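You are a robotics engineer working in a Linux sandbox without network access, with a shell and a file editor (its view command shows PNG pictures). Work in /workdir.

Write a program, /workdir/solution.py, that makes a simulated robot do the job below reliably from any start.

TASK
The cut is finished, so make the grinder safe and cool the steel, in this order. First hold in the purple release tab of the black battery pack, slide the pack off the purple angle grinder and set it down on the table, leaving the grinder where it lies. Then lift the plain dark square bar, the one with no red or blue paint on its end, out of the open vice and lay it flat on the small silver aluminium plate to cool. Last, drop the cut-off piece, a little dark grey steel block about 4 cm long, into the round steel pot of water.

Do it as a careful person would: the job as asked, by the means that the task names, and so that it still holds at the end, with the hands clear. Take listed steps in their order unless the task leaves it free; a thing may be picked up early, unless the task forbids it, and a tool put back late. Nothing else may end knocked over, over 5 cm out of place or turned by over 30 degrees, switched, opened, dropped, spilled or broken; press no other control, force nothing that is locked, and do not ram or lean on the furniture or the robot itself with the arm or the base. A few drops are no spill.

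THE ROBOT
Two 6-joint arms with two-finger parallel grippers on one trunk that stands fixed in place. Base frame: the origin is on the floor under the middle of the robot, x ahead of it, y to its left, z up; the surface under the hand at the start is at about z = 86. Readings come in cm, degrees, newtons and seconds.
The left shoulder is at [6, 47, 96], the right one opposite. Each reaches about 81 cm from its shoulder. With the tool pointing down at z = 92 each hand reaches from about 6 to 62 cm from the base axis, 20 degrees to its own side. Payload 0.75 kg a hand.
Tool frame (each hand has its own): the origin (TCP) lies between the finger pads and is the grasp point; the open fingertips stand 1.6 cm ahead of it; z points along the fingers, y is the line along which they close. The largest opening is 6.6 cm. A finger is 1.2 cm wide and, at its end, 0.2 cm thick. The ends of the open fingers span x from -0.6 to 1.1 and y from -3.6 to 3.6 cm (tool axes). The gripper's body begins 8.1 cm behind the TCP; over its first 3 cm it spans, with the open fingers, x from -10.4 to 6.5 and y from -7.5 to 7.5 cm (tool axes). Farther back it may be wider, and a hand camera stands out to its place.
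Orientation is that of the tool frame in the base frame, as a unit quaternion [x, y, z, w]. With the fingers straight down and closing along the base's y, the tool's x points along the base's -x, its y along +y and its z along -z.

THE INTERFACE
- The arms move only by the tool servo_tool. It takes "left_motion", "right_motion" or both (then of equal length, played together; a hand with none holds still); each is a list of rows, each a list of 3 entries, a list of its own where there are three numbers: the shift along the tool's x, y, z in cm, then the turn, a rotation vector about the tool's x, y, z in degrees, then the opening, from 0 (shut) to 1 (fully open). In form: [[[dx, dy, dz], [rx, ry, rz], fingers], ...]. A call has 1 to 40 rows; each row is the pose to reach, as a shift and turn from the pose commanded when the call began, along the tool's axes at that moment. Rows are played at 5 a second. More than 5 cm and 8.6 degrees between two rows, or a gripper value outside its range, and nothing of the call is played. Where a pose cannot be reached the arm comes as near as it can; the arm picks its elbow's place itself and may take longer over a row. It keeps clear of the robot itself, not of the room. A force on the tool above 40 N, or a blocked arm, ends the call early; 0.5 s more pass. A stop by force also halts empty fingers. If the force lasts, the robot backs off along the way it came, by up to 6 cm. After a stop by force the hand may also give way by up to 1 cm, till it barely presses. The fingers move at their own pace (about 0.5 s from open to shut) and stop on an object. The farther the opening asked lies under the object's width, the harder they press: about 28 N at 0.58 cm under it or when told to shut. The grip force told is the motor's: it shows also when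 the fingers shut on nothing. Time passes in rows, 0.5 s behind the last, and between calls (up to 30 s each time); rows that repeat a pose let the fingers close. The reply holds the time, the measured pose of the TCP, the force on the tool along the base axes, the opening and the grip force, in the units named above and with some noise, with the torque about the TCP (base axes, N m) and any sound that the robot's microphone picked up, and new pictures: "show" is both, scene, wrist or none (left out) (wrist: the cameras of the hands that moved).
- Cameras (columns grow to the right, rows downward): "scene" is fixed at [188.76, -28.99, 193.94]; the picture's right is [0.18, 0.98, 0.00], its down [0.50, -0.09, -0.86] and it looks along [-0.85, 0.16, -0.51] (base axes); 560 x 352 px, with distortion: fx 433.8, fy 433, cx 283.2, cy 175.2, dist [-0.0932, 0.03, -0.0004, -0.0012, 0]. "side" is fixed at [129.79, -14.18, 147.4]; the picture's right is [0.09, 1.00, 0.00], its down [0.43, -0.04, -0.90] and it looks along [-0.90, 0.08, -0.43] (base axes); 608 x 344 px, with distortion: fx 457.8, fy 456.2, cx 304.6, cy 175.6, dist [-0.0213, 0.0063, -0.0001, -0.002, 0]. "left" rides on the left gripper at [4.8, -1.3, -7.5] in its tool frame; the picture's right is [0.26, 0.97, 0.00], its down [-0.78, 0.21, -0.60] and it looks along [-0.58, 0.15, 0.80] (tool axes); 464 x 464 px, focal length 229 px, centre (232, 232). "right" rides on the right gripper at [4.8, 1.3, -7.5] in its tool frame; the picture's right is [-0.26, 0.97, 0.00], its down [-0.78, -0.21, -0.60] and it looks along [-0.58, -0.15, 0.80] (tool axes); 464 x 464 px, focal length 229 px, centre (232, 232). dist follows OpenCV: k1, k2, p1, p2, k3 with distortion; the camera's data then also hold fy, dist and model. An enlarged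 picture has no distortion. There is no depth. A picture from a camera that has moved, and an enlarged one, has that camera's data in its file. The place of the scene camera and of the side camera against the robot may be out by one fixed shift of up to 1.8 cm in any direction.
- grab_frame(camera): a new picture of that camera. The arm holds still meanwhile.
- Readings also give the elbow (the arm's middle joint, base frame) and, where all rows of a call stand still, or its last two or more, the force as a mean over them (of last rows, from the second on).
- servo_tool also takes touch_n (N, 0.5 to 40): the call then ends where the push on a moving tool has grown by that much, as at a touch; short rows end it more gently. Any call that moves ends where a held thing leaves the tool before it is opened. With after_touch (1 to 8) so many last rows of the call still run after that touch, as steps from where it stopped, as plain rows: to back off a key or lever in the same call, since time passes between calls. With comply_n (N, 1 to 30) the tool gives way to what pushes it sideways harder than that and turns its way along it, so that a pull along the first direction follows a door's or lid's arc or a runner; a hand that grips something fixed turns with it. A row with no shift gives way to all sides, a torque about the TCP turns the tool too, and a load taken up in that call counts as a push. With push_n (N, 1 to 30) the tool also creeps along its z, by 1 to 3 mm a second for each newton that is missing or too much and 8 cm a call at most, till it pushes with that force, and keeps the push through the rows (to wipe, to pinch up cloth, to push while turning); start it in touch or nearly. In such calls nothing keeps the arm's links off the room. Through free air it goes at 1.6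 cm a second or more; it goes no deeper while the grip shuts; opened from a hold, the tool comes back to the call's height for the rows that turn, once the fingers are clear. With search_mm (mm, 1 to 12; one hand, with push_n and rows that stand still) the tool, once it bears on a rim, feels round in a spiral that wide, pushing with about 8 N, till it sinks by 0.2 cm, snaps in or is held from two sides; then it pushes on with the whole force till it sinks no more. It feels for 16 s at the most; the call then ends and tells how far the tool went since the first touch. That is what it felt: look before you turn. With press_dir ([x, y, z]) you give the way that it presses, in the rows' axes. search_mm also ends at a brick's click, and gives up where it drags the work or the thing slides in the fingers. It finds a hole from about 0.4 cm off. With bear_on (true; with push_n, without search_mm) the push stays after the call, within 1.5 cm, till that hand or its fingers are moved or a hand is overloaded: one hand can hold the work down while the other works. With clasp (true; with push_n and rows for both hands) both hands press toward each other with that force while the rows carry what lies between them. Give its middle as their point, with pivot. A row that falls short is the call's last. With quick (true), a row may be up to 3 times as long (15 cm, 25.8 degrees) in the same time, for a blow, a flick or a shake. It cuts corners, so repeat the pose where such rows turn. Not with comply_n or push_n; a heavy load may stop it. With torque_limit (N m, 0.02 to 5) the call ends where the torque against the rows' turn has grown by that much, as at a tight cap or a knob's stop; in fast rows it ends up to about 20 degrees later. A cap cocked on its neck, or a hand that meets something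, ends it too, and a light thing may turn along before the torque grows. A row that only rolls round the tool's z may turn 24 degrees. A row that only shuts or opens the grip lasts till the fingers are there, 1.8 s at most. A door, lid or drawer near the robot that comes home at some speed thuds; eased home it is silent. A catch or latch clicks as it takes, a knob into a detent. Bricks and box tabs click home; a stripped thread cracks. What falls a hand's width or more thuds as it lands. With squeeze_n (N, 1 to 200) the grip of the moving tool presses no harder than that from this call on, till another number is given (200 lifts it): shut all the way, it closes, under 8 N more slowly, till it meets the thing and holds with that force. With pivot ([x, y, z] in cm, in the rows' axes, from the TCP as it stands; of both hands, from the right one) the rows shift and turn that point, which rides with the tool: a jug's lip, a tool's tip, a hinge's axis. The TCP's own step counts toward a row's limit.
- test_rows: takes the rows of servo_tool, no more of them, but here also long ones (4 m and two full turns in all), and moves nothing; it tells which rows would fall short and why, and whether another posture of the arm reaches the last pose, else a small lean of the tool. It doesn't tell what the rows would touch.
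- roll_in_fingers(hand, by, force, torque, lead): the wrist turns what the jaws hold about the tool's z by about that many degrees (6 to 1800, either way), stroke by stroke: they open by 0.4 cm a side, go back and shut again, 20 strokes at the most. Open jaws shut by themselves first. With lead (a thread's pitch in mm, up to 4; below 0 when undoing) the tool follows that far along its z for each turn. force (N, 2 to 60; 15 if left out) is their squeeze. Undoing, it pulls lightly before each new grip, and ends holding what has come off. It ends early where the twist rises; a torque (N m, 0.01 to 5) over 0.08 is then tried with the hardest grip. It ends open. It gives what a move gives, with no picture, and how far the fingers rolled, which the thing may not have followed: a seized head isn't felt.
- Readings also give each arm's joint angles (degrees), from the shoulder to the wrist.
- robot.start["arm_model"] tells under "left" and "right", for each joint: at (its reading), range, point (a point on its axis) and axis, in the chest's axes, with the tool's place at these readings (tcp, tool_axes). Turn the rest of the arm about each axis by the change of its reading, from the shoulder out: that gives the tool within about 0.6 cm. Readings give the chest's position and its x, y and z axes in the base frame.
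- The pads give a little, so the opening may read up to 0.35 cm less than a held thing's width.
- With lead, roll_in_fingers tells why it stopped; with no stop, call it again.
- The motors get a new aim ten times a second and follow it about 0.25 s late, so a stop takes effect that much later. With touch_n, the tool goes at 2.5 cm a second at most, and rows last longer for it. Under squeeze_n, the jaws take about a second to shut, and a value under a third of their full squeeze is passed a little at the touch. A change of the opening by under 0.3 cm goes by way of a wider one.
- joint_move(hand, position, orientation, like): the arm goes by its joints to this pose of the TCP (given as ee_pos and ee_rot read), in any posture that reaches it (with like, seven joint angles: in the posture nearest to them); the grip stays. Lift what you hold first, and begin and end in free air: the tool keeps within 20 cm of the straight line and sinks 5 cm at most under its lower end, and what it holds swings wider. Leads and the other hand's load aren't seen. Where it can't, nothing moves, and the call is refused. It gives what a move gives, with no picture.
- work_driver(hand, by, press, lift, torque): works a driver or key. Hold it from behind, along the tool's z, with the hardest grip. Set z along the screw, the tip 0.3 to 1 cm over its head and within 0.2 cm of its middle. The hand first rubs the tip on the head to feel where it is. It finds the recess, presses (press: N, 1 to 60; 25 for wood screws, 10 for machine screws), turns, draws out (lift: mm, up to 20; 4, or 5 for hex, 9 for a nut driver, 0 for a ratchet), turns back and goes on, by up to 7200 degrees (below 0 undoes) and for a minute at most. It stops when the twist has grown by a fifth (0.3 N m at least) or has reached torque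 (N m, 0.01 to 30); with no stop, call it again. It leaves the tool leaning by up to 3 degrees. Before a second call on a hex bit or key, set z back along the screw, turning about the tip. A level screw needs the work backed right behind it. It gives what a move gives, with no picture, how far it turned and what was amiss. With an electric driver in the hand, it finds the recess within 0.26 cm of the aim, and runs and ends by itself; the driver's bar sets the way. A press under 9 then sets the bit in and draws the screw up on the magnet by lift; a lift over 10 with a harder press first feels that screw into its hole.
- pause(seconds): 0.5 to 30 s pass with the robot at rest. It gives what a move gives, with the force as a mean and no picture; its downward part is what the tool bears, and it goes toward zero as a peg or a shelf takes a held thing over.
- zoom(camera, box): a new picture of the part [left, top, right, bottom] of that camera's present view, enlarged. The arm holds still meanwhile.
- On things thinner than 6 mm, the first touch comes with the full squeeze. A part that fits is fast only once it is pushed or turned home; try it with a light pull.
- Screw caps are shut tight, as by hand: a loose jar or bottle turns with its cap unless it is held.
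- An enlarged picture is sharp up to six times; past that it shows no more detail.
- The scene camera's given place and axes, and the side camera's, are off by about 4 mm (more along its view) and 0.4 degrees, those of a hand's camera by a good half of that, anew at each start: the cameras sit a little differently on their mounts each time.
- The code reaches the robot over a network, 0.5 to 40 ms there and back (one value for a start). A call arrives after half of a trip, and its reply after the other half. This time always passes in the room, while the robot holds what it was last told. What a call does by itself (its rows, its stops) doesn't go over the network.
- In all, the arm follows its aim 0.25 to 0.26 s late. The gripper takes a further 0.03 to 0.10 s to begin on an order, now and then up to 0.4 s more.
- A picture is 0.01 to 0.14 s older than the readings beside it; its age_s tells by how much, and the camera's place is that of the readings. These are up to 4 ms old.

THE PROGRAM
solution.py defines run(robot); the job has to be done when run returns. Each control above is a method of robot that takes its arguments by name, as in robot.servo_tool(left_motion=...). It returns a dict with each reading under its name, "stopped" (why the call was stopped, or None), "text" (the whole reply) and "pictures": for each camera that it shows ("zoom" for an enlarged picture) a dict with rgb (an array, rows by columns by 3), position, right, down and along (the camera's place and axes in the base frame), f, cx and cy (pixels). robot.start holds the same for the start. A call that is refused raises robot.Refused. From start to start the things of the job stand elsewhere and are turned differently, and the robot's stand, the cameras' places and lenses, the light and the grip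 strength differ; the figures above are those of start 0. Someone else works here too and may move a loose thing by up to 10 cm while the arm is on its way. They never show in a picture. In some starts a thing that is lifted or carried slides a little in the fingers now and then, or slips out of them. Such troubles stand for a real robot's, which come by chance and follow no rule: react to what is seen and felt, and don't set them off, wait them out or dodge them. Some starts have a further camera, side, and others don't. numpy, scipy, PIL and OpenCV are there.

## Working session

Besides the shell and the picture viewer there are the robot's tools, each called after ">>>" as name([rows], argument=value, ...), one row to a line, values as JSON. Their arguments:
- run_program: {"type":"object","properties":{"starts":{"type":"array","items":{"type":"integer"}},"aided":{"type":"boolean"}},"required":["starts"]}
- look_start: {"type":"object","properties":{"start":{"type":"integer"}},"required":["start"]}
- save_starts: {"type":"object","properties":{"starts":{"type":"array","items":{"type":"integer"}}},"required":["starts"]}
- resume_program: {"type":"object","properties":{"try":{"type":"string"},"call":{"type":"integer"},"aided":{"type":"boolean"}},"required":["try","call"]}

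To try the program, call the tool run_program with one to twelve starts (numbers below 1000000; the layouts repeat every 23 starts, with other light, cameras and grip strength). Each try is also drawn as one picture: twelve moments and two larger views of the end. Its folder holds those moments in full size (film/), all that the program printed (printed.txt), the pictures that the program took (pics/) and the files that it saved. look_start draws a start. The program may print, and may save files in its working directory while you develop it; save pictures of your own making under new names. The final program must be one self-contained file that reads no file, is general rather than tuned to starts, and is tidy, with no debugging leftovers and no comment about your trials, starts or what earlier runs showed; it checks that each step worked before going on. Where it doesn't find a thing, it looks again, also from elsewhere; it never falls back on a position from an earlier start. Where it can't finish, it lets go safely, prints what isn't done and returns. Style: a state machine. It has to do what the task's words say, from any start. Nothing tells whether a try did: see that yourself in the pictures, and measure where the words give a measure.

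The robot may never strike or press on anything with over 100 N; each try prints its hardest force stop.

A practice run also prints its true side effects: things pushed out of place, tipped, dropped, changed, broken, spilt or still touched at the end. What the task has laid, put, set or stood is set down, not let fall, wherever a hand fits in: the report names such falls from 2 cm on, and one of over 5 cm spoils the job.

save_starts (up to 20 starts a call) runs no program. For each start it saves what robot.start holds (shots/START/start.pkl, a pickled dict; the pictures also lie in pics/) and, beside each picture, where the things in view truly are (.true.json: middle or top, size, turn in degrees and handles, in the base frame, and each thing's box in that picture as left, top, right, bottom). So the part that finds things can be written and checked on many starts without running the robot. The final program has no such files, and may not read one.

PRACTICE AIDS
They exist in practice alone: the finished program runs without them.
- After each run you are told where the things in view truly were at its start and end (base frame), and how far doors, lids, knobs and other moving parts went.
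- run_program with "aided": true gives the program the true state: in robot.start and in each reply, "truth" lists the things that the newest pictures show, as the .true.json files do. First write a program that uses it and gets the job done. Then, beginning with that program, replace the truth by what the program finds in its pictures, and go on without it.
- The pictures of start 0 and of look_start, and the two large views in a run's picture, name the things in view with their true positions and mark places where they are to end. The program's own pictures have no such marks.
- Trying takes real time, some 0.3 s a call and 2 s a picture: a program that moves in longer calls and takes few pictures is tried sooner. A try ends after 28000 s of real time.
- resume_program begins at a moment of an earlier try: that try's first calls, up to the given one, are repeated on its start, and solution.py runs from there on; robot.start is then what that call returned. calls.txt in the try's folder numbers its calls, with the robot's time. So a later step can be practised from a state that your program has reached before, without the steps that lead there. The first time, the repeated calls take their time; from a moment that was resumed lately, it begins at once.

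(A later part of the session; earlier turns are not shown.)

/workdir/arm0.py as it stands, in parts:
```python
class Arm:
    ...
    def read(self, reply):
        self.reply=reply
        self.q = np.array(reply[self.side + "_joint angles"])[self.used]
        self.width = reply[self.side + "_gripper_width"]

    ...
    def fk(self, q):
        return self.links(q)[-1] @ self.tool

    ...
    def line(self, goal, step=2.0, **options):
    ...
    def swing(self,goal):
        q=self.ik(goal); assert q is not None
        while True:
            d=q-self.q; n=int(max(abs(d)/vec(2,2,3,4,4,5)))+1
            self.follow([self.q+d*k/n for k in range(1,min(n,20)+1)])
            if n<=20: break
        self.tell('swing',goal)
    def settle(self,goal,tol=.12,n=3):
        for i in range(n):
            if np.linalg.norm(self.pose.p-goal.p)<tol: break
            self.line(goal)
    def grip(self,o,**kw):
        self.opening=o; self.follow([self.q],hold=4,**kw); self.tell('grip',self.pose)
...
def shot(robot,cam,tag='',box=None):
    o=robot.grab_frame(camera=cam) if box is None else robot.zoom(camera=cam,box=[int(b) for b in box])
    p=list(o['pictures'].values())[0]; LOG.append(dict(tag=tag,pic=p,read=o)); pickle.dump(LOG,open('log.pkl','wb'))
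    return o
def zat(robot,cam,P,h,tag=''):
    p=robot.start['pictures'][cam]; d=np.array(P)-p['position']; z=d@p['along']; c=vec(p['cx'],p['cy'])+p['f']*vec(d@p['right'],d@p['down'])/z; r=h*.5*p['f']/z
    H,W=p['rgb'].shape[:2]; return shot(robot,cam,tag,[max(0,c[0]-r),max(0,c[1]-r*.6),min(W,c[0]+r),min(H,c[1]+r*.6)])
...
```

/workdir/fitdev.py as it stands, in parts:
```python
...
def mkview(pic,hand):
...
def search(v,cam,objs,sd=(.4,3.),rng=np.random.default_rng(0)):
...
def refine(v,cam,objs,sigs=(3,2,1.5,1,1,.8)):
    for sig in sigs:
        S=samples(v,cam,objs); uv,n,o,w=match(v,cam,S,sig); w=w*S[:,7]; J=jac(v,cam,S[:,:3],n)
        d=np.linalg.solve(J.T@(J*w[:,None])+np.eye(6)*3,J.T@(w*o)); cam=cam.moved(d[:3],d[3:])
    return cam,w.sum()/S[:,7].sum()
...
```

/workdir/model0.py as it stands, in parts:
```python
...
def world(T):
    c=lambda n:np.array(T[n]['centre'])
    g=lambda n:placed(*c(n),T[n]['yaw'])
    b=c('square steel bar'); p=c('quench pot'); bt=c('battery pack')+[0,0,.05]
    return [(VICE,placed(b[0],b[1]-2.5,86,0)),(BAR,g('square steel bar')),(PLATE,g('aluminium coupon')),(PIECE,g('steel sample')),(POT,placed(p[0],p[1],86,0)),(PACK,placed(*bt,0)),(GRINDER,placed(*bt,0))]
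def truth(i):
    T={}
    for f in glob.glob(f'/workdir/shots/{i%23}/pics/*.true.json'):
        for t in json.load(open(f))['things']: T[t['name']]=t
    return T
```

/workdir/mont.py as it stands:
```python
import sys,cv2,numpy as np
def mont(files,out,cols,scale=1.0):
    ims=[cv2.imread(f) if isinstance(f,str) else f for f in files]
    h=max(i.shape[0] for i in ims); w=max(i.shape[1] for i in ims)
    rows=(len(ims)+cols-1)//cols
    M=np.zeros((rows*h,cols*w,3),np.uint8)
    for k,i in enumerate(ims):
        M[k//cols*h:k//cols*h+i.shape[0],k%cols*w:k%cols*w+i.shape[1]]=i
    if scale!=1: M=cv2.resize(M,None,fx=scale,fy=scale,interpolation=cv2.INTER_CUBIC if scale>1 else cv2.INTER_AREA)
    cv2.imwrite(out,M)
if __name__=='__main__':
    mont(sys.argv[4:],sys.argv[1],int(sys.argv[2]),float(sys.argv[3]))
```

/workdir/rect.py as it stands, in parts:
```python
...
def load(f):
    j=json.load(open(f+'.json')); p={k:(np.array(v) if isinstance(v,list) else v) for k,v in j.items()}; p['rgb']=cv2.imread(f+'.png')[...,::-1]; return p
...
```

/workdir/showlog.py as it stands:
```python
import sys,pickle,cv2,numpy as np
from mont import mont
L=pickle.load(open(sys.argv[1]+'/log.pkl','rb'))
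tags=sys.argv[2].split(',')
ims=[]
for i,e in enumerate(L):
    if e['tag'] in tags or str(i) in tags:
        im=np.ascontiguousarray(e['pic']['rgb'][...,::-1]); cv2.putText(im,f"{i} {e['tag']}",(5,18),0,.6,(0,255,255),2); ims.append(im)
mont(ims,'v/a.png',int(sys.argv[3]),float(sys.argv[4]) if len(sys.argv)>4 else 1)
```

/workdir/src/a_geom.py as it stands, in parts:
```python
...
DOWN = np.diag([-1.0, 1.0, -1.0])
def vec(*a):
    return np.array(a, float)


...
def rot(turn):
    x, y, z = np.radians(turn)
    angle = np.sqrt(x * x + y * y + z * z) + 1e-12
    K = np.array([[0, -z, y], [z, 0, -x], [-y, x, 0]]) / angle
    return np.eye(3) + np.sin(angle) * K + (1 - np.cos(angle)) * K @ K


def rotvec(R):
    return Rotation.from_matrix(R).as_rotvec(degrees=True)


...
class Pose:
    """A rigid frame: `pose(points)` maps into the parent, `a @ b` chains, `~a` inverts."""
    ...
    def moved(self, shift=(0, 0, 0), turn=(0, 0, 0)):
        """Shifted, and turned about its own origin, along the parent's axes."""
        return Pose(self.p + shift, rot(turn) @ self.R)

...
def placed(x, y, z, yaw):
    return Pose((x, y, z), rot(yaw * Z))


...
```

>>> run_program(starts=[0], aided=true)

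```text
start 0: the program ran to its end; ended at 78 s after 65 calls; force stops 0; side effects: none; picture: runs/008_start0/film.png
truly, at the start (base frame, cm): angle grinder middle [52.4, -34.7, 90.8], turned 0.0 degrees; square steel bar middle [47.6, -7.5, 95.1], turned 90.0 degrees; aluminium coupon middle [39.6, 24.0, 86.2], turned 44.0 degrees; steel sample middle [34.1, 8.0, 86.6], turned -49.0 degrees; quench pot middle [33.0, -10.0, 92.5], turned 90.0 degrees; battery release tab middle [35.5, -30.5, 96.2], turned to -0.0 degrees (shut 0.0, open 14.0); battery pack middle [38.3, -30.5, 92.1], turned 0.0 degrees; ear defenders middle [40.0, 60.0, 90.1], turned 90.0 degrees; vice jaw middle [54.0, -10.0, 92.5], slid to 3.0 (shut 0.0, open 3.2); cut-off disc middle [65.4, -30.5, 94.3], turned to 0.0 degrees (shut 0.0, open 360.0); vice screw handle middle [65.0, -10.0, 91.6], turned to 2700.0 degrees (shut 0.0, open 2880.0)
truly, at the end (base frame, cm): angle grinder middle [50.7, -34.5, 90.8], turned -2.0 degrees; square steel bar middle [47.6, -7.5, 95.1], turned 90.0 degrees; aluminium coupon middle [39.6, 24.0, 86.2], turned 44.0 degrees; steel sample middle [34.1, 8.0, 86.6], turned -49.0 degrees; quench pot middle [33.0, -10.0, 92.5], turned 90.0 degrees; battery release tab middle [33.9, -29.8, 96.2], turned to -0.0 degrees (shut 0.0, open 14.0); battery pack middle [36.7, -29.9, 92.1], turned -2.0 degrees; grinder switch middle [52.9, -33.8, 89.6], slid to 0.0 (shut 0.0, open 1.2); vice jaw middle [54.0, -10.0, 92.5], slid to 3.0 (shut 0.0, open 3.2); cut-off disc middle [63.8, -30.6, 94.3], turned to -0.0 degrees (shut 0.0, open 360.0); ear defenders middle [40.0, 60.0, 90.1], turned 90.0 degrees; vice screw handle middle [65.0,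 -10.0, 91.6], turned to 2700.0 degrees (shut 0.0, open 2880.0)
truly, parts that move: battery release tab turns from 0 (shut) to 14 (open) degrees: -0 at the start, -0 to 14 on the way, -0 at the end; vice jaw slides from 0 (shut) to 32 (open) mm: 30 at the start, 30 to 30 on the way, 30 at the end; cut-off disc turns from 0 (shut) to 360 (open) degrees: 0 at the start, 0 to 0 on the way, -0 at the end; vice screw handle turns from 0 (shut) to 2880 (open) degrees: 2700 at the start, 2700 to 2700 on the way, 2700 at the end; grinder switch slides from 0 (shut) to 12 (open) mm: 0 at the start, 0 to 0 on the way, 0 at the end
w 6.59 0.1 None []
line right [ 36.9  -30.3   96.75] err [ 0.1  -0.08 -0.16] [-0.4  -0.05 -0.21] F [4.5, 1.2, 6.7] w 6.59 0.0 None []
line right [ 36.9  -30.3   96.75] err [-0.02 -0.04  0.13] [ 0.06 -0.07  0.21] F [10.8, 6.8, -0.7] w 6.59 0.1 None []
grip right [ 36.84 -30.36  96.82] err [0. 0. 0.] [0. 0. 0.] F [13.6, 7.1, -0.4] w 5.47 27.9 None []
      pack [37.1, -30.3, 92.1] -1.0 0 grinder [51.2, -34.6, 90.8] [86.0, 95.6] 0 tab 4.9
line right [ 36.9  -30.3   98.25] err [-0.44 -0.11 -0.88] [-0.45  1.38  0.09] F [-2.4, -3.9, -22.7] w 5.47 27.5 None []
      pack [36.7, -30.4, 92.6] -1.0 1 grinder [50.7, -34.7, 91.0] [86.0, 96.1] 1 tab 5.9
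line right [ 36.9  -30.3   96.95] err [-0.12  0.17  0.07] [ 0.14  0.62 -0.39] F [-2.1, 0.5, -1.4] w 5.46 27.5 None []
grip right [ 37.05 -30.22  97.06] err [0. 0. 0.] [0. 0. 0.] F [-1.9, -1.4, -0.3] w 6.57 0.1 None []
line right [ 36.48 -30.29  99.72] err [0.05 0.15 0.56] [ 0.93 -1.1  -0.05] F [0.6, -0.6, -10.2] w 6.57 0.0 None []
      pack [37.0, -30.0, 92.1] -1.0 0 grinder [51.0, -34.6, 90.8] [86.0, 95.6] 0 tab -0.0
=== trial 4.1 0
line right [ 36.72 -30.    99.25] err [ 0.02 -0.03  0.51] [ 0.44 -0.83 -0.05] F [-13.5, -6.3, -6.7] w 6.57 0.1 None []
line right [ 36.72 -30.    99.25] err [ 0.03  0.05 -0.  ] [0.08 0.22 0.01] F [-10.0, -5.1, -4.5] w 6.57 0.0 None []
line right [ 36.72 -30.    96.25] err [0.18 0.13 0.04] [ 0.01 -0.04  0.16] F [2.4, 1.1, 6.8] w 6.57 0.2 None []
line right [ 36.72 -30.    96.25] err [ 0.06 -0.12 -0.12] [-0.07 -0.09 -0.01] F [13.8, 8.7, 2.8] w 6.57 0.1 None []
line right [ 36.72 -30.    96.25] err [-0.03 -0.13 -0.07] [-0.14  0.22 -0.24] F [-0.8, -1.2, -8.4] w 6.57 0.0 None []
grip right [ 36.73 -30.1   96.23] err [0. 0. 0.] [0. 0. 0.] F [-0.4, -1.9, -6.7] w 5.3 28.1 None ['heard:click']
      pack [36.9, -30.1, 92.2] -1.0 0 grinder [50.9, -34.6, 90.8] [86.0, 95.6] 0 tab 11.3
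line right [ 36.72 -30.    97.75] err [-0.2  -0.11 -0.82] [-0.59  1.23 -0.18] F [-3.2, -4.5, -23.2] w 5.3 28.0 None []
      pack [36.6, -30.1, 92.8] -1.0 1 grinder [50.6, -34.6, 91.2] [86.0, 96.3] 1 tab 10.8
line right [ 36.72 -30.    96.45] err [-0.08  0.06  0.17] [-0.12  0.57 -0.41] F [9.7, 5.3, -5.4] w 5.3 28.0 None []
grip right [ 36.84 -29.9   97.12] err [0. 0. 0.] [0. 0. 0.] F [8.1, 3.0, -0.9] w 6.58 0.0 None []
line right [ 36.72 -30.    99.25] err [0.13 0.1  0.52] [ 0.74 -1.36 -0.05] F [-0.3, 0.4, -10.2] w 6.58 0.1 None []
      pack [36.7, -29.9, 92.1] -2.0 0 grinder [50.7, -34.5, 90.8] [86.0, 95.6] 0 tab -0.0
```

```bash
cd /workdir; grep -E "===|grip|pack|heard" -A0 $(ls -d runs/*| tail -1)/printed.txt | grep -v '^--' | cut -c1-170
```

```text
=== trial 5.0 0
grip right [ 38.06 -30.55  97.09] err [0. 0. 0.] [0. 0. 0.] F [2.2, 0.4, -7.7] w 5.29 28.4 None ['heard:click']
      pack [38.2, -30.5, 92.2] 0.0 0 grinder [52.3, -34.7, 90.8] [86.0, 95.6] 0 tab 14.0
      pack [37.8, -30.6, 92.8] 0.0 1 grinder [51.9, -34.8, 91.1] [86.0, 96.3] 1 tab 14.0
grip right [ 37.92 -30.49  98.07] err [0. 0. 0.] [0. 0. 0.] F [6.0, 3.3, -3.5] w 6.6 0.0 None []
      pack [37.9, -30.4, 92.1] 0.0 0 grinder [52.0, -34.7, 90.8] [86.0, 95.6] 0 tab -0.0
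=== trial 5.5 0
grip right [ 37.66 -30.41  97.53] err [0. 0. 0.] [0. 0. 0.] F [1.2, -1.6, 7.8] w 5.3 27.5 None ['heard:click']
      pack [37.8, -30.4, 92.1] 0.0 0 grinder [51.9, -34.7, 90.8] [86.0, 95.6] 0 tab 14.0
      pack [37.4, -30.5, 92.9] 0.0 1 grinder [51.5, -34.8, 91.2] [85.9, 96.4] 1 tab 14.0
grip right [ 37.54 -30.36  98.53] err [0. 0. 0.] [0. 0. 0.] F [4.7, 3.1, -2.7] w 6.61 0.1 None []
      pack [37.6, -30.3, 92.1] -1.0 0 grinder [51.6, -34.6, 90.8] [86.0, 95.6] 0 tab -0.0
=== trial 4.8 8
grip right [ 37.5  -30.33  96.86] err [0. 0. 0.] [0. 0. 0.] F [4.6, 0.4, 7.3] w 5.44 28.4 None ['heard:click']
      pack [37.4, -30.3, 92.1] 0.0 0 grinder [51.5, -34.7, 90.8] [86.0, 95.6] 0 tab 14.0
      pack [37.2, -30.3, 92.8] -1.0 1 grinder [51.2, -34.7, 91.1] [86.0, 96.3] 1 tab 14.0
grip right [ 37.17 -30.19  97.98] err [0. 0. 0.] [0. 0. 0.] F [12.3, 5.2, 1.4] w 6.59 0.0 None []
      pack [37.1, -30.3, 92.1] -1.0 0 grinder [51.2, -34.6, 90.8] [86.0, 95.6] 0 tab -0.0
=== trial 4.6 -8
grip right [ 36.84 -30.36  96.82] err [0. 0. 0.] [0. 0. 0.] F [13.6, 7.1, -0.4] w 5.47 27.9 None []
      pack [37.1, -30.3, 92.1] -1.0 0 grinder [51.2, -34.6, 90.8] [86.0, 95.6] 0 tab 4.9
      pack [36.7, -30.4, 92.6] -1.0 1 grinder [50.7, -34.7, 91.0] [86.0, 96.1] 1 tab 5.9
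grip right [ 37.05 -30.22  97.06] err [0. 0. 0.] [0. 0. 0.] F [-1.9, -1.4, -0.3] w 6.57 0.1 None []
      pack [37.0, -30.0, 92.1] -1.0 0 grinder [51.0, -34.6, 90.8] [86.0, 95.6] 0 tab -0.0
=== trial 4.1 0
grip right [ 36.73 -30.1   96.23] err [0. 0. 0.] [0. 0. 0.] F [-0.4, -1.9, -6.7] w 5.3 28.1 None ['heard:click']
      pack [36.9, -30.1, 92.2] -1.0 0 grinder [50.9, -34.6, 90.8] [86.0, 95.6] 0 tab 11.3
      pack [36.6, -30.1, 92.8] -1.0 1 grinder [50.6, -34.6, 91.2] [86.0, 96.3] 1 tab 10.8
grip right [ 36.84 -29.9   97.12] err [0. 0. 0.] [0. 0. 0.] F [8.1, 3.0, -0.9] w 6.58 0.0 None []
      pack [36.7, -29.9, 92.1] -2.0 0 grinder [50.7, -34.5, 90.8] [86.0, 95.6] 0 tab -0.0
```

```bash
cd /workdir; cat > e5.py <<'E'
def state(robot,R,tag):
    o=robot.grab_frame(camera='right'); T={t['name']:t for t in o['truth']}
    b=T['battery pack']; g=T['angle grinder']; p=R.pose
    print('  ##',tag,'tcp',p.p,rotvec(p.R@(rot(90*Z)@DOWN).T),'F',R.reply['right_contact_force'],R.reply['right_wrist_torque'],'pack',b['centre'],b['yaw'],b['tilt'],'gr',g['centre'],g['foot_top_z'],'tab',T.get('battery release tab',{}).get('now'))
    return b
def run(robot):
    R=Arm(robot,'right'); R.offset=vec(1.22,-.24,.42,-1.96,-.9,-1.87)
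    bat=vec(38.3,-30.5,92.15); yaw=0
    R.swing(Pose(bat+[0,0,12],rot(90*Z)@DOWN))
    G=placed(*bat,yaw)@Pose([-.28,0,5.0],rot(90*Z)@DOWN)
    U=G@Pose((0,0,-3))
    R.line(U); R.settle(U); R.line(G,step=.7); R.settle(G,.15,2)
    R.grip(0); state(robot,R,'shut')
    for dz in(.3,.6,.9,1.2):
        R.line(G.moved((0,0,dz)),step=.3); R.line(G.moved((0,0,dz)),step=.3); state(robot,R,dz)
    C=Pose(bat+[2.6,0,-1]); 
    for t in [(0,1,0),(0,2,0),(0,3,0),(0,4,0),(0,2,0),(0,0,0),(0,-1,0),(0,-2,0),(0,-3,0),(0,0,0),(2,1,0),(-2,1,0),(0,1,2),(0,1,-2),(0,0,0)]:
        g=(C.moved((0,0,1.2),t))@~C@G
        R.line(g); state(robot,R,t)
    R.line(G.moved((0,0,.2)),step=.3); R.grip(1); R.line(U)
E
cat src/a_geom.py arm0.py e5.py > solution.py
```

```text
(no output)
```

>>> run_program(starts=[0], aided=true)

```text
start 0: the program ran to its end; ended at 47 s after 54 calls; force stops 0; side effects: none; picture: runs/009_start0/film.png
truly, at the start (base frame, cm): angle grinder middle [52.4, -34.7, 90.8], turned 0.0 degrees; square steel bar middle [47.6, -7.5, 95.1], turned 90.0 degrees; aluminium coupon middle [39.6, 24.0, 86.2], turned 44.0 degrees; steel sample middle [34.1, 8.0, 86.6], turned -49.0 degrees; quench pot middle [33.0, -10.0, 92.5], turned 90.0 degrees; battery release tab middle [35.5, -30.5, 96.2], turned to -0.0 degrees (shut 0.0, open 14.0); battery pack middle [38.3, -30.5, 92.1], turned 0.0 degrees; ear defenders middle [40.0, 60.0, 90.1], turned 90.0 degrees; vice jaw middle [54.0, -10.0, 92.5], slid to 3.0 (shut 0.0, open 3.2); cut-off disc middle [65.4, -30.5, 94.3], turned to 0.0 degrees (shut 0.0, open 360.0); vice screw handle middle [65.0, -10.0, 91.6], turned to 2700.0 degrees (shut 0.0, open 2880.0)
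truly, at the end (base frame, cm): angle grinder middle [52.1, -34.5, 90.8], turned 0.0 degrees; square steel bar middle [47.6, -7.5, 95.1], turned 90.0 degrees; aluminium coupon middle [39.6, 24.0, 86.2], turned 44.0 degrees; steel sample middle [34.1, 8.0, 86.6], turned -49.0 degrees; quench pot middle [33.0, -10.0, 92.5], turned 90.0 degrees; battery release tab middle [35.3, -30.2, 96.2], turned to -0.0 degrees (shut 0.0, open 14.0); battery pack middle [38.1, -30.2, 92.1], turned 0.0 degrees; grinder switch middle [54.4, -33.8, 89.6], slid to 0.0 (shut 0.0, open 1.2); vice jaw middle [54.0, -10.0, 92.5], slid to 3.0 (shut 0.0, open 3.2); cut-off disc middle [65.2, -30.4, 94.3], turned to 0.0 degrees (shut 0.0, open 360.0); ear defenders middle [40.0, 60.0, 90.1], turned 90.0 degrees; vice screw handle middle [65.0, -10.0, 91.6], turned to 2700.0 degrees (shut 0.0, open 2880.0)
truly, parts that move: battery release tab turns from 0 (shut) to 14 (open) degrees: -0 at the start, -0 to 14 on the way, -0 at the end; vice jaw slides from 0 (shut) to 32 (open) mm: 30 at the start, 30 to 30 on the way, 30 at the end; cut-off disc turns from 0 (shut) to 360 (open) degrees: 0 at the start, 0 to 0 on the way, 0 at the end; vice screw handle turns from 0 (shut) to 2880 (open) degrees: 2700 at the start, 2700 to 2700 on the way, 2700 at the end; grinder switch slides from 0 (shut) to 12 (open) mm: 0 at the start, 0 to 0 on the way, 0 at the end
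.9, -30.4, 93.0] 0.0 2 gr [51.9, -34.7, 91.3] [85.9, 96.6] tab 14.0
line right [ 37.71 -30.5   98.19] err [ 0.04 -0.04  0.11] [-0.13 -0.2  -0.07] F [21.6, 9.8, -10.4] w 5.34 28.3 None []
  ## (0, -3, 0) tcp [ 37.75 -30.54  98.3 ] [-0.13 -3.2  -0.06] F [21.6, 9.8, -10.4] [-0.04, 1.17, -0.02] pack [37.8, -30.5, 92.9] 0.0 2 gr [51.9, -34.7, 91.2] [85.9, 96.5] tab 14.0
line right [ 38.02 -30.5   98.35] err [-0.13 -0.08  0.79] [ 0.49 -1.6   0.13] F [-16.1, -8.4, -17.7] w 5.34 28.1 None []
  ## (0, 0, 0) tcp [ 37.89 -30.58  99.14] [ 0.49 -1.6   0.13] F [-16.1, -8.4, -17.7] [0.07, -0.37, -0.07] pack [37.8, -30.5, 93.8] 0.0 3 gr [51.8, -34.7, 91.6] [85.9, 97.4] tab 14.0
line right [ 38.13 -30.71  98.4 ] err [-0.11  0.27  0.17] [ 0.23 -0.08 -0.06] F [-19.8, -6.4, -15.1] w 5.27 27.4 None []
  ## (2, 1, 0) tcp [ 38.01 -30.44  98.57] [ 2.23  0.92 -0.06] F [-19.8, -6.4, -15.1] [0.08, -0.66, -0.13] pack [38.0, -30.4, 93.0] 0.0 2 gr [52.0, -34.6, 91.2] [85.9, 96.5] tab 14.0
line right [ 38.13 -30.29  98.4 ] err [-0.    0.03  0.04] [ 0.24  0.38 -0.36] F [-18.8, -9.6, -14.9] w 5.27 27.9 None []
  ## (-2, 1, 0) tcp [ 38.12 -30.26  98.44] [-1.76  1.39 -0.35] F [-18.8, -9.6, -14.9] [0.54, -0.52, -0.2] pack [38.1, -30.3, 92.9] 0.0 1 gr [52.1, -34.6, 91.2] [85.9, 96.4] tab 14.0
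line right [ 38.13 -30.6   98.4 ] err [ 0.28 -0.06 -0.2 ] [-0.54  0.25 -1.07] F [17.1, 7.8, -6.9] w 5.27 27.9 None []
  ## (0, 1, 2) tcp [ 38.41 -30.66  98.2 ] [-0.53  1.26  0.93] F [17.1, 7.8, -6.9] [-0.4, 0.15, -0.38] pack [38.4, -30.7, 92.7] 1.0 1 gr [52.5, -34.7, 91.1] [86.0, 96.1] tab 14.0
line right [ 38.13 -30.4   98.4 ] err [ 0.21 -0.   -0.28] [-0.12 -0.11  2.38] F [23.4, 8.4, -10.1] w 5.27 27.8 None []
  ## (0, 1, -2) tcp [ 38.33 -30.41  98.12] [-0.14  0.89  0.38] F [23.4, 8.4, -10.1] [-0.29, 0.34, 0.31] pack [38.4, -30.4, 92.5] 0.0 1 gr [52.5, -34.6, 91.0] [85.9, 96.0] tab 14.0
line right [ 38.02 -30.5   98.35] err [-0.    0.06 -0.27] [-0.22  0.18  0.08] F [23.7, 9.8, -10.8] w 5.27 27.6 None []
  ## (0, 0, 0) tcp [ 38.02 -30.44  98.08] [-0.22  0.18  0.08] F [23.7, 9.8, -10.8] [-0.09, 0.86, 0.28] pack [38.1, -30.4, 92.5] 0.0 1 gr [52.2, -34.6, 91.0] [86.0, 96.0] tab 14.0
line right [ 38.02 -30.5   97.35] err [-0.09  0.25  0.43] [ 0.88 -0.27 -0.34] F [11.7, 7.3, 8.4] w 5.27 28.0 None []
grip right [ 38.05 -30.33  97.78] err [0. 0. 0.] [0. 0. 0.] F [3.8, 2.6, 1.0] w 6.6 0.0 None []
line right [ 38.02 -30.5  100.15] err [ 0.03 -0.06  0.88] [ 0.7  -1.6  -0.43] F [-0.9, -0.2, -9.7] w 6.6 0.0 None []
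```

```bash
cd /workdir; grep -E "##|heard" $(ls -d runs/*| tail -1)/printed.txt | cut -c1-220
```

```text
grip right [ 38.11 -30.53  96.98] err [0. 0. 0.] [0. 0. 0.] F [2.1, 0.8, 6.2] w 5.3 28.1 None ['heard:click']
  ## shut tcp [ 38.11 -30.53  96.98] [-0.03 -0.18  0.08] F [2.1, 0.8, 6.2] [-0.19, 0.87, 0.07] pack [38.2, -30.5, 92.1] 0.0 0 gr [52.3, -34.7, 90.8] [86.0, 95.6] tab 13.7
  ## 0.3 tcp [ 37.92 -30.59  97.13] [-0.27  0.49  0.15] F [-3.3, -3.7, -22.2] [0.35, -0.09, 0.17] pack [38.0, -30.6, 92.3] 0.0 0 gr [52.1, -34.8, 90.9] [86.0, 95.8] tab 14.0
  ## 0.6 tcp [ 37.88 -30.43  97.54] [-0.23  0.62 -0.27] F [6.1, 1.9, -16.4] [-0.2, 1.24, -0.03] pack [37.9, -30.4, 92.7] 0.0 1 gr [52.0, -34.7, 91.1] [86.0, 96.2] tab 14.0
  ## 0.9 tcp [ 38.05 -30.41  97.96] [-0.09  0.36 -0.17] F [-2.0, 0.7, -25.5] [0.31, 0.58, -0.03] pack [38.0, -30.5, 93.0] 0.0 2 gr [52.1, -34.7, 91.2] [85.9, 96.5] tab 13.3
  ## 1.2 tcp [ 38.13 -30.55  98.37] [ 0.05 -0.13  0.05] F [5.8, 0.2, -26.1] [0.09, 0.6, 0.07] pack [38.1, -30.5, 93.4] 0.0 3 gr [52.2, -34.7, 91.4] [85.9, 97.0] tab 11.8
  ## (0, 1, 0) tcp [ 38.13 -30.58  98.73] [0.18 0.27 0.18] F [-13.1, -6.4, -23.5] [0.08, 0.53, 0.08] pack [38.0, -30.6, 93.7] 0.0 3 gr [52.1, -34.8, 91.6] [85.9, 97.3] tab 11.5
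  ## (0, 2, 0) tcp [ 38.31 -30.48  99.  ] [ 0.21  1.07 -0.1 ] F [-18.3, -9.2, -17.7] [0.0, -0.38, -0.08] pack [38.1, -30.4, 94.1] 0.0 4 gr [52.1, -34.7, 91.8] [85.9, 97.7] tab 11.8
  ## (0, 3, 0) tcp [ 38.27 -30.25  98.87] [ 0.56  3.02 -0.24] F [-22.0, -9.0, -14.1] [0.38, -0.66, -0.26] pack [38.1, -30.2, 93.8] -1.0 3 gr [52.1, -34.6, 91.6] [85.9, 97.4] tab 14.0
  ## (0, 4, 0) tcp [ 38.43 -30.27  98.88] [ 0.18  3.61 -0.1 ] F [-23.2, -7.8, -12.5] [0.34, -0.93, -0.27] pack [38.3, -30.3, 93.8] -1.0 3 gr [52.2, -34.6, 91.6] [85.9, 97.4] tab 14.0
  ## (0, 2, 0) tcp [ 38.55 -30.49  98.14] [0.  2.4 0.3] F [16.9, 9.2, -5.9] [-0.11, 0.23, -0.08] pack [38.5, -30.5, 93.1] 0.0 2 gr [52.6, -34.7, 91.3] [85.9, 96.6] tab 14.0
  ## (0, 0, 0) tcp [ 38.21 -30.69  97.64] [-0.31  0.81  0.53] F [25.2, 9.3, -11.8] [0.08, 1.15, 0.08] pack [38.3, -30.7, 92.5] 0.0 1 gr [52.4, -34.8, 91.0] [86.0, 96.0] tab 14.0
  ## (0, -1, 0) tcp [ 37.83 -30.48  98.19] [-0.35 -0.8  -0.06] F [25.3, 10.7, -12.7] [-0.07, 1.3, 0.11] pack [37.9, -30.5, 93.0] 0.0 2 gr [51.9, -34.7, 91.2] [85.9, 96.5] tab 14.0
  ## (0, -2, 0) tcp [ 37.79 -30.41  98.36] [-0.31 -2.27 -0.27] F [22.1, 10.4, -12.4] [-0.23, 1.1, 0.05] pack [37.9, -30.4, 93.0] 0.0 2 gr [51.9, -34.7, 91.3] [85.9, 96.6] tab 14.0
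  ## (0, -3, 0) tcp [ 37.75 -30.54  98.3 ] [-0.13 -3.2  -0.06] F [21.6, 9.8, -10.4] [-0.04, 1.17, -0.02] pack [37.8, -30.5, 92.9] 0.0 2 gr [51.9, -34.7, 91.2] [85.9, 96.5] tab 14.0
  ## (0, 0, 0) tcp [ 37.89 -30.58  99.14] [ 0.49 -1.6   0.13] F [-16.1, -8.4, -17.7] [0.07, -0.37, -0.07] pack [37.8, -30.5, 93.8] 0.0 3 gr [51.8, -34.7, 91.6] [85.9, 97.4] tab 14.0
  ## (2, 1, 0) tcp [ 38.01 -30.44  98.57] [ 2.23  0.92 -0.06] F [-19.8, -6.4, -15.1] [0.08, -0.66, -0.13] pack [38.0, -30.4, 93.0] 0.0 2 gr [52.0, -34.6, 91.2] [85.9, 96.5] tab 14.0
  ## (-2, 1, 0) tcp [ 38.12 -30.26  98.44] [-1.76  1.39 -0.35] F [-18.8, -9.6, -14.9] [0.54, -0.52, -0.2] pack [38.1, -30.3, 92.9] 0.0 1 gr [52.1, -34.6, 91.2] [85.9, 96.4] tab 14.0
  ## (0, 1, 2) tcp [ 38.41 -30.66  98.2 ] [-0.53  1.26  0.93] F [17.1, 7.8, -6.9] [-0.4, 0.15, -0.38] pack [38.4, -30.7, 92.7] 1.0 1 gr [52.5, -34.7, 91.1] [86.0, 96.1] tab 14.0
  ## (0, 1, -2) tcp [ 38.33 -30.41  98.12] [-0.14  0.89  0.38] F [23.4, 8.4, -10.1] [-0.29, 0.34, 0.31] pack [38.4, -30.4, 92.5] 0.0 1 gr [52.5, -34.6, 91.0] [85.9, 96.0] tab 14.0
  ## (0, 0, 0) tcp [ 38.02 -30.44  98.08] [-0.22  0.18  0.08] F [23.7, 9.8, -10.8] [-0.09, 0.86, 0.28] pack [38.1, -30.4, 92.5] 0.0 1 gr [52.2, -34.6, 91.0] [86.0, 96.0] tab 14.0
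```

```bash
cd /workdir; cat > reach.py <<'E'
from fitdev import *
for bx,by in((38.3,-30.5),(38.3,-25.5),(43.3,-25.5),(38.3,-20.5),(38.3,-15.5)):
    for n,p in(('foot corner',(4,3,2.27)),('grip',(8,1,0)),('body',(17,1,.4)),('disc',(27,0,2.5))):
        P=vec(bx,by,92.15)+p; print(bx,by,n,'left %.1f right %.1f'%(np.linalg.norm(P-[6,47,96]),np.linalg.norm(P-[6,-47,96])))
E
python3 reach.py; cat > e6.py <<'E'
def run(robot):
    R=Arm(robot,'right'); L=Arm(robot,'left')
    for P,Rm in [([30,-20,112],DOWN),([35,-12,110],rot(45*Z)@DOWN),([38,-15,106],rot(90*Z)@DOWN),([38,-15,106],rot(-70*Z)@DOWN),([30,-47,115],DOWN)]:
        R.swing(Pose(P,Rm)); shot(robot,'right','r')
    for P,Rm in [([30,14,112],DOWN),([36,20,108],rot(-45*Z)@DOWN),([47.6,12,106],rot(-40*X)@rot(-90*Z)@DOWN),([40,-2,110],rot(-55*Z)@rot(-50*Y)@DOWN),([40,-2,110],rot(-55*Z)@rot(-50*Y)@DOWN@rot(90*Z))]:
        L.swing(Pose(P,Rm)); shot(robot,'left','l')
    zat(robot,'scene',[40,3,112],40,'g');zat(robot,'side',[40,3,112],40,'g')
E
cat src/a_geom.py arm0.py e6.py > solution.py
cat > calib.py <<'E'
from fitdev import *
from scipy.optimize import least_squares
exec(open('arm0.py').read().split('import pickle')[0])
class Fake: pass
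def calib(run,st):
    L=pickle.load(open(run+'/log.pkl','rb')); objs=world(truth(st)); rb=Fake(); rb.start=pickle.load(open(f'shots/{st%23}/start.pkl','rb'))
    for h in('left','right'):
        A=Arm(rb,h); D=[]
        for e in L:
            if e['tag']==h[0]:
                v=mkview(e['pic'],h); cam,sc=search(v,v.pose,objs); cam,q=refine(v,cam,objs); A.read(e['read']); D.append((A.q,v.pose,cam)); print(h,sc,q)
        def res(x):
            out=[]
            for q,c0,cam in D:
                t=A.fk(q); c=A.fk(q+x[:6])@Pose(x[6:9],rot(x[9:12]))@~t@c0; out+=[(c.p-cam.p)/.1,rotvec(c.R@cam.R.T)/.25]
            return np.r_[np.ravel(out),x[:6]/3,x[6:9]/.2,x[9:]/.25]
        s=least_squares(res,np.zeros(12),loss='soft_l1'); print(h,list(map(float,s.x.round(2))),s.cost)
if __name__=='__main__': calib(sys.argv[1],int(sys.argv[2]))
E
```

```text
38.3 -30.5 foot corner left 82.9 right 41.2
38.3 -30.5 grip left 86.6 right 44.1
38.3 -30.5 body left 91.1 right 52.4
38.3 -30.5 disc left 97.6 right 61.6
38.3 -25.5 foot corner left 78.4 right 43.8
38.3 -25.5 grip left 82.2 right 46.3
38.3 -25.5 body left 86.9 right 54.3
38.3 -25.5 disc left 93.7 right 63.1
43.3 -25.5 foot corner left 80.9 right 48.0
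43.3 -25.5 grip left 84.7 right 50.7
43.3 -25.5 body left 89.8 right 58.9
43.3 -25.5 disc left 96.9 right 67.8
38.3 -20.5 foot corner left 74.0 right 46.8
38.3 -20.5 grip left 77.9 right 48.9
38.3 -20.5 body left 82.9 right 56.6
38.3 -20.5 disc left 89.9 right 65.0
38.3 -15.5 foot corner left 69.7 right 50.1
38.3 -15.5 grip left 73.6 right 51.9
38.3 -15.5 body left 78.9 right 59.1
38.3 -15.5 disc left 86.2 right 67.2
```

>>> run_program(starts=[20], aided=true)

```text
start 20: the program ran to its end; ended at 46 s after 25 calls; force stops 0; side effects: none; picture: runs/010_start20/film.png
truly, at the start (base frame, cm): angle grinder middle [52.4, -19.7, 90.8], turned 0.0 degrees; square steel bar middle [47.6, 7.5, 95.1], turned 90.0 degrees; aluminium coupon middle [43.6, 31.0, 86.2], turned 127.0 degrees; steel sample middle [35.4, 15.7, 86.6], turned -70.0 degrees; quench pot middle [33.0, 5.0, 92.5], turned 90.0 degrees; vice jaw middle [54.0, 5.0, 92.5], slid to 3.0 (shut 0.0, open 3.2); battery pack middle [38.3, -15.5, 92.1], turned 0.0 degrees
truly, at the end (base frame, cm): angle grinder middle [52.4, -19.7, 90.8], turned 0.0 degrees; square steel bar middle [47.6, 7.5, 95.1], turned 90.0 degrees; aluminium coupon middle [43.6, 31.0, 86.2], turned 127.0 degrees; steel sample middle [35.4, 15.7, 86.6], turned -70.0 degrees; quench pot middle [33.0, 5.0, 92.5], turned 90.0 degrees; battery release tab middle [35.5, -15.5, 96.2], turned to -0.0 degrees (shut 0.0, open 14.0); battery pack middle [38.3, -15.5, 92.1], turned 0.0 degrees; vice jaw middle [54.0, 5.0, 92.5], slid to 3.0 (shut 0.0, open 3.2); grinder switch middle [54.6, -18.9, 89.6], slid to 0.0 (shut 0.0, open 1.2); vice screw handle middle [65.0, 5.0, 91.6], turned to 2700.0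 degrees (shut 0.0, open 2880.0); cut-off disc middle [65.4, -15.5, 94.3], turned to 0.0 degrees (shut 0.0, open 360.0)
truly, parts that move: vice jaw slides from 0 (shut) to 32 (open) mm: 30 at the start, 30 to 30 on the way, 30 at the end; grinder switch slides from 0 (shut) to 12 (open) mm: 0 at the start, 0 to 0 on the way, 0 at the end; cut-off disc turns from 0 (shut) to 360 (open) degrees: 0 at the start, 0 to 0 on the way, 0 at the end; battery release tab turns from 0 (shut) to 14 (open) degrees: -0 at the start, -0 to -0 on the way, -0 at the end; vice screw handle turns from 0 (shut) to 2880 (open) degrees: 2700 at the start, 2700 to 2700 on the way, 2700 at the end
swing right [ 30. -20. 112.] err [ 0.2   0.13 -0.24] [0.11 0.52 0.25] F [-8.9, -11.8, -9.4] w 6.58 0.0 None []
swing right [ 35. -12. 110.] err [ 0.09  0.23 -0.42] [-0.26  0.09 -0.27] F [-14.1, -17.8, -13.9] w 6.58 0.0 None []
swing right [ 38. -15. 106.] err [-0.05  0.22 -0.48] [-0.31  0.5   0.36] F [15.8, 17.3, 8.7] w 6.58 0.1 None []
swing right [ 38. -15. 106.] err [-0.09  0.16  0.02] [ 0.17 -0.08 -0.04] F [2.1, 1.0, -4.9] w 6.58 0.0 None []
swing right [ 30. -47. 115.] err [-0.32 -0.01  0.39] [ 0.1  -0.94 -0.32] F [11.5, 1.8, 8.1] w 6.58 0.1 None []
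swing left [ 30.  14. 112.] err [ 0.08 -0.07 -0.19] [0.03 0.09 0.02] F [10.9, -18.2, 11.4] w 6.59 0.0 None []
swing left [ 36.  20. 108.] err [0.04 0.05 0.02] [-0.08 -0.39  0.16] F [13.5, -13.7, 8.3] w 6.59 0.0 None []
swing left [ 47.6  12.  106. ] err [-0.   -0.02 -0.33] [0.44 0.16 0.15] F [-16.9, 8.4, -4.4] w 6.59 0.0 None []
swing left [ 40.  -2. 110.] err [ 0.07 -0.02 -0.34] [ 0.04  0.39 -0.26] F [10.6, -13.7, 3.9] w 6.59 0.1 None []
swing left [ 40.  -2. 110.] err [0.03 0.07 0.08] [ 0.24 -0.52 -0.09] F [4.1, -3.9, -3.9] w 6.59 0.0 None []
```

```bash
cd /workdir; r=$(ls -d runs/*| tail -1); python3 calib.py $r 20; python3 showlog.py $r g 2 1.2
```

```text
Traceback (most recent call last):
  File "/workdir/calib.py", line 18, in <module>
    if __name__=='__main__': calib(sys.argv[1],int(sys.argv[2]))
                             ~~~~~^^^^^^^^^^^^^^^^^^^^^^^^^^^^^^
  File "/workdir/calib.py", line 11, in calib
    v=mkview(e['pic'],h); cam,sc=search(v,v.pose,objs); cam,q=refine(v,cam,objs); A.read(e['read']); D.append((A.q,v.pose,cam)); print(h,sc,q)
                                                                                  ~~~~~~^^^^^^^^^^^
  File "<string>", line 23, in read
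KeyError: 'left_joint angles'
```

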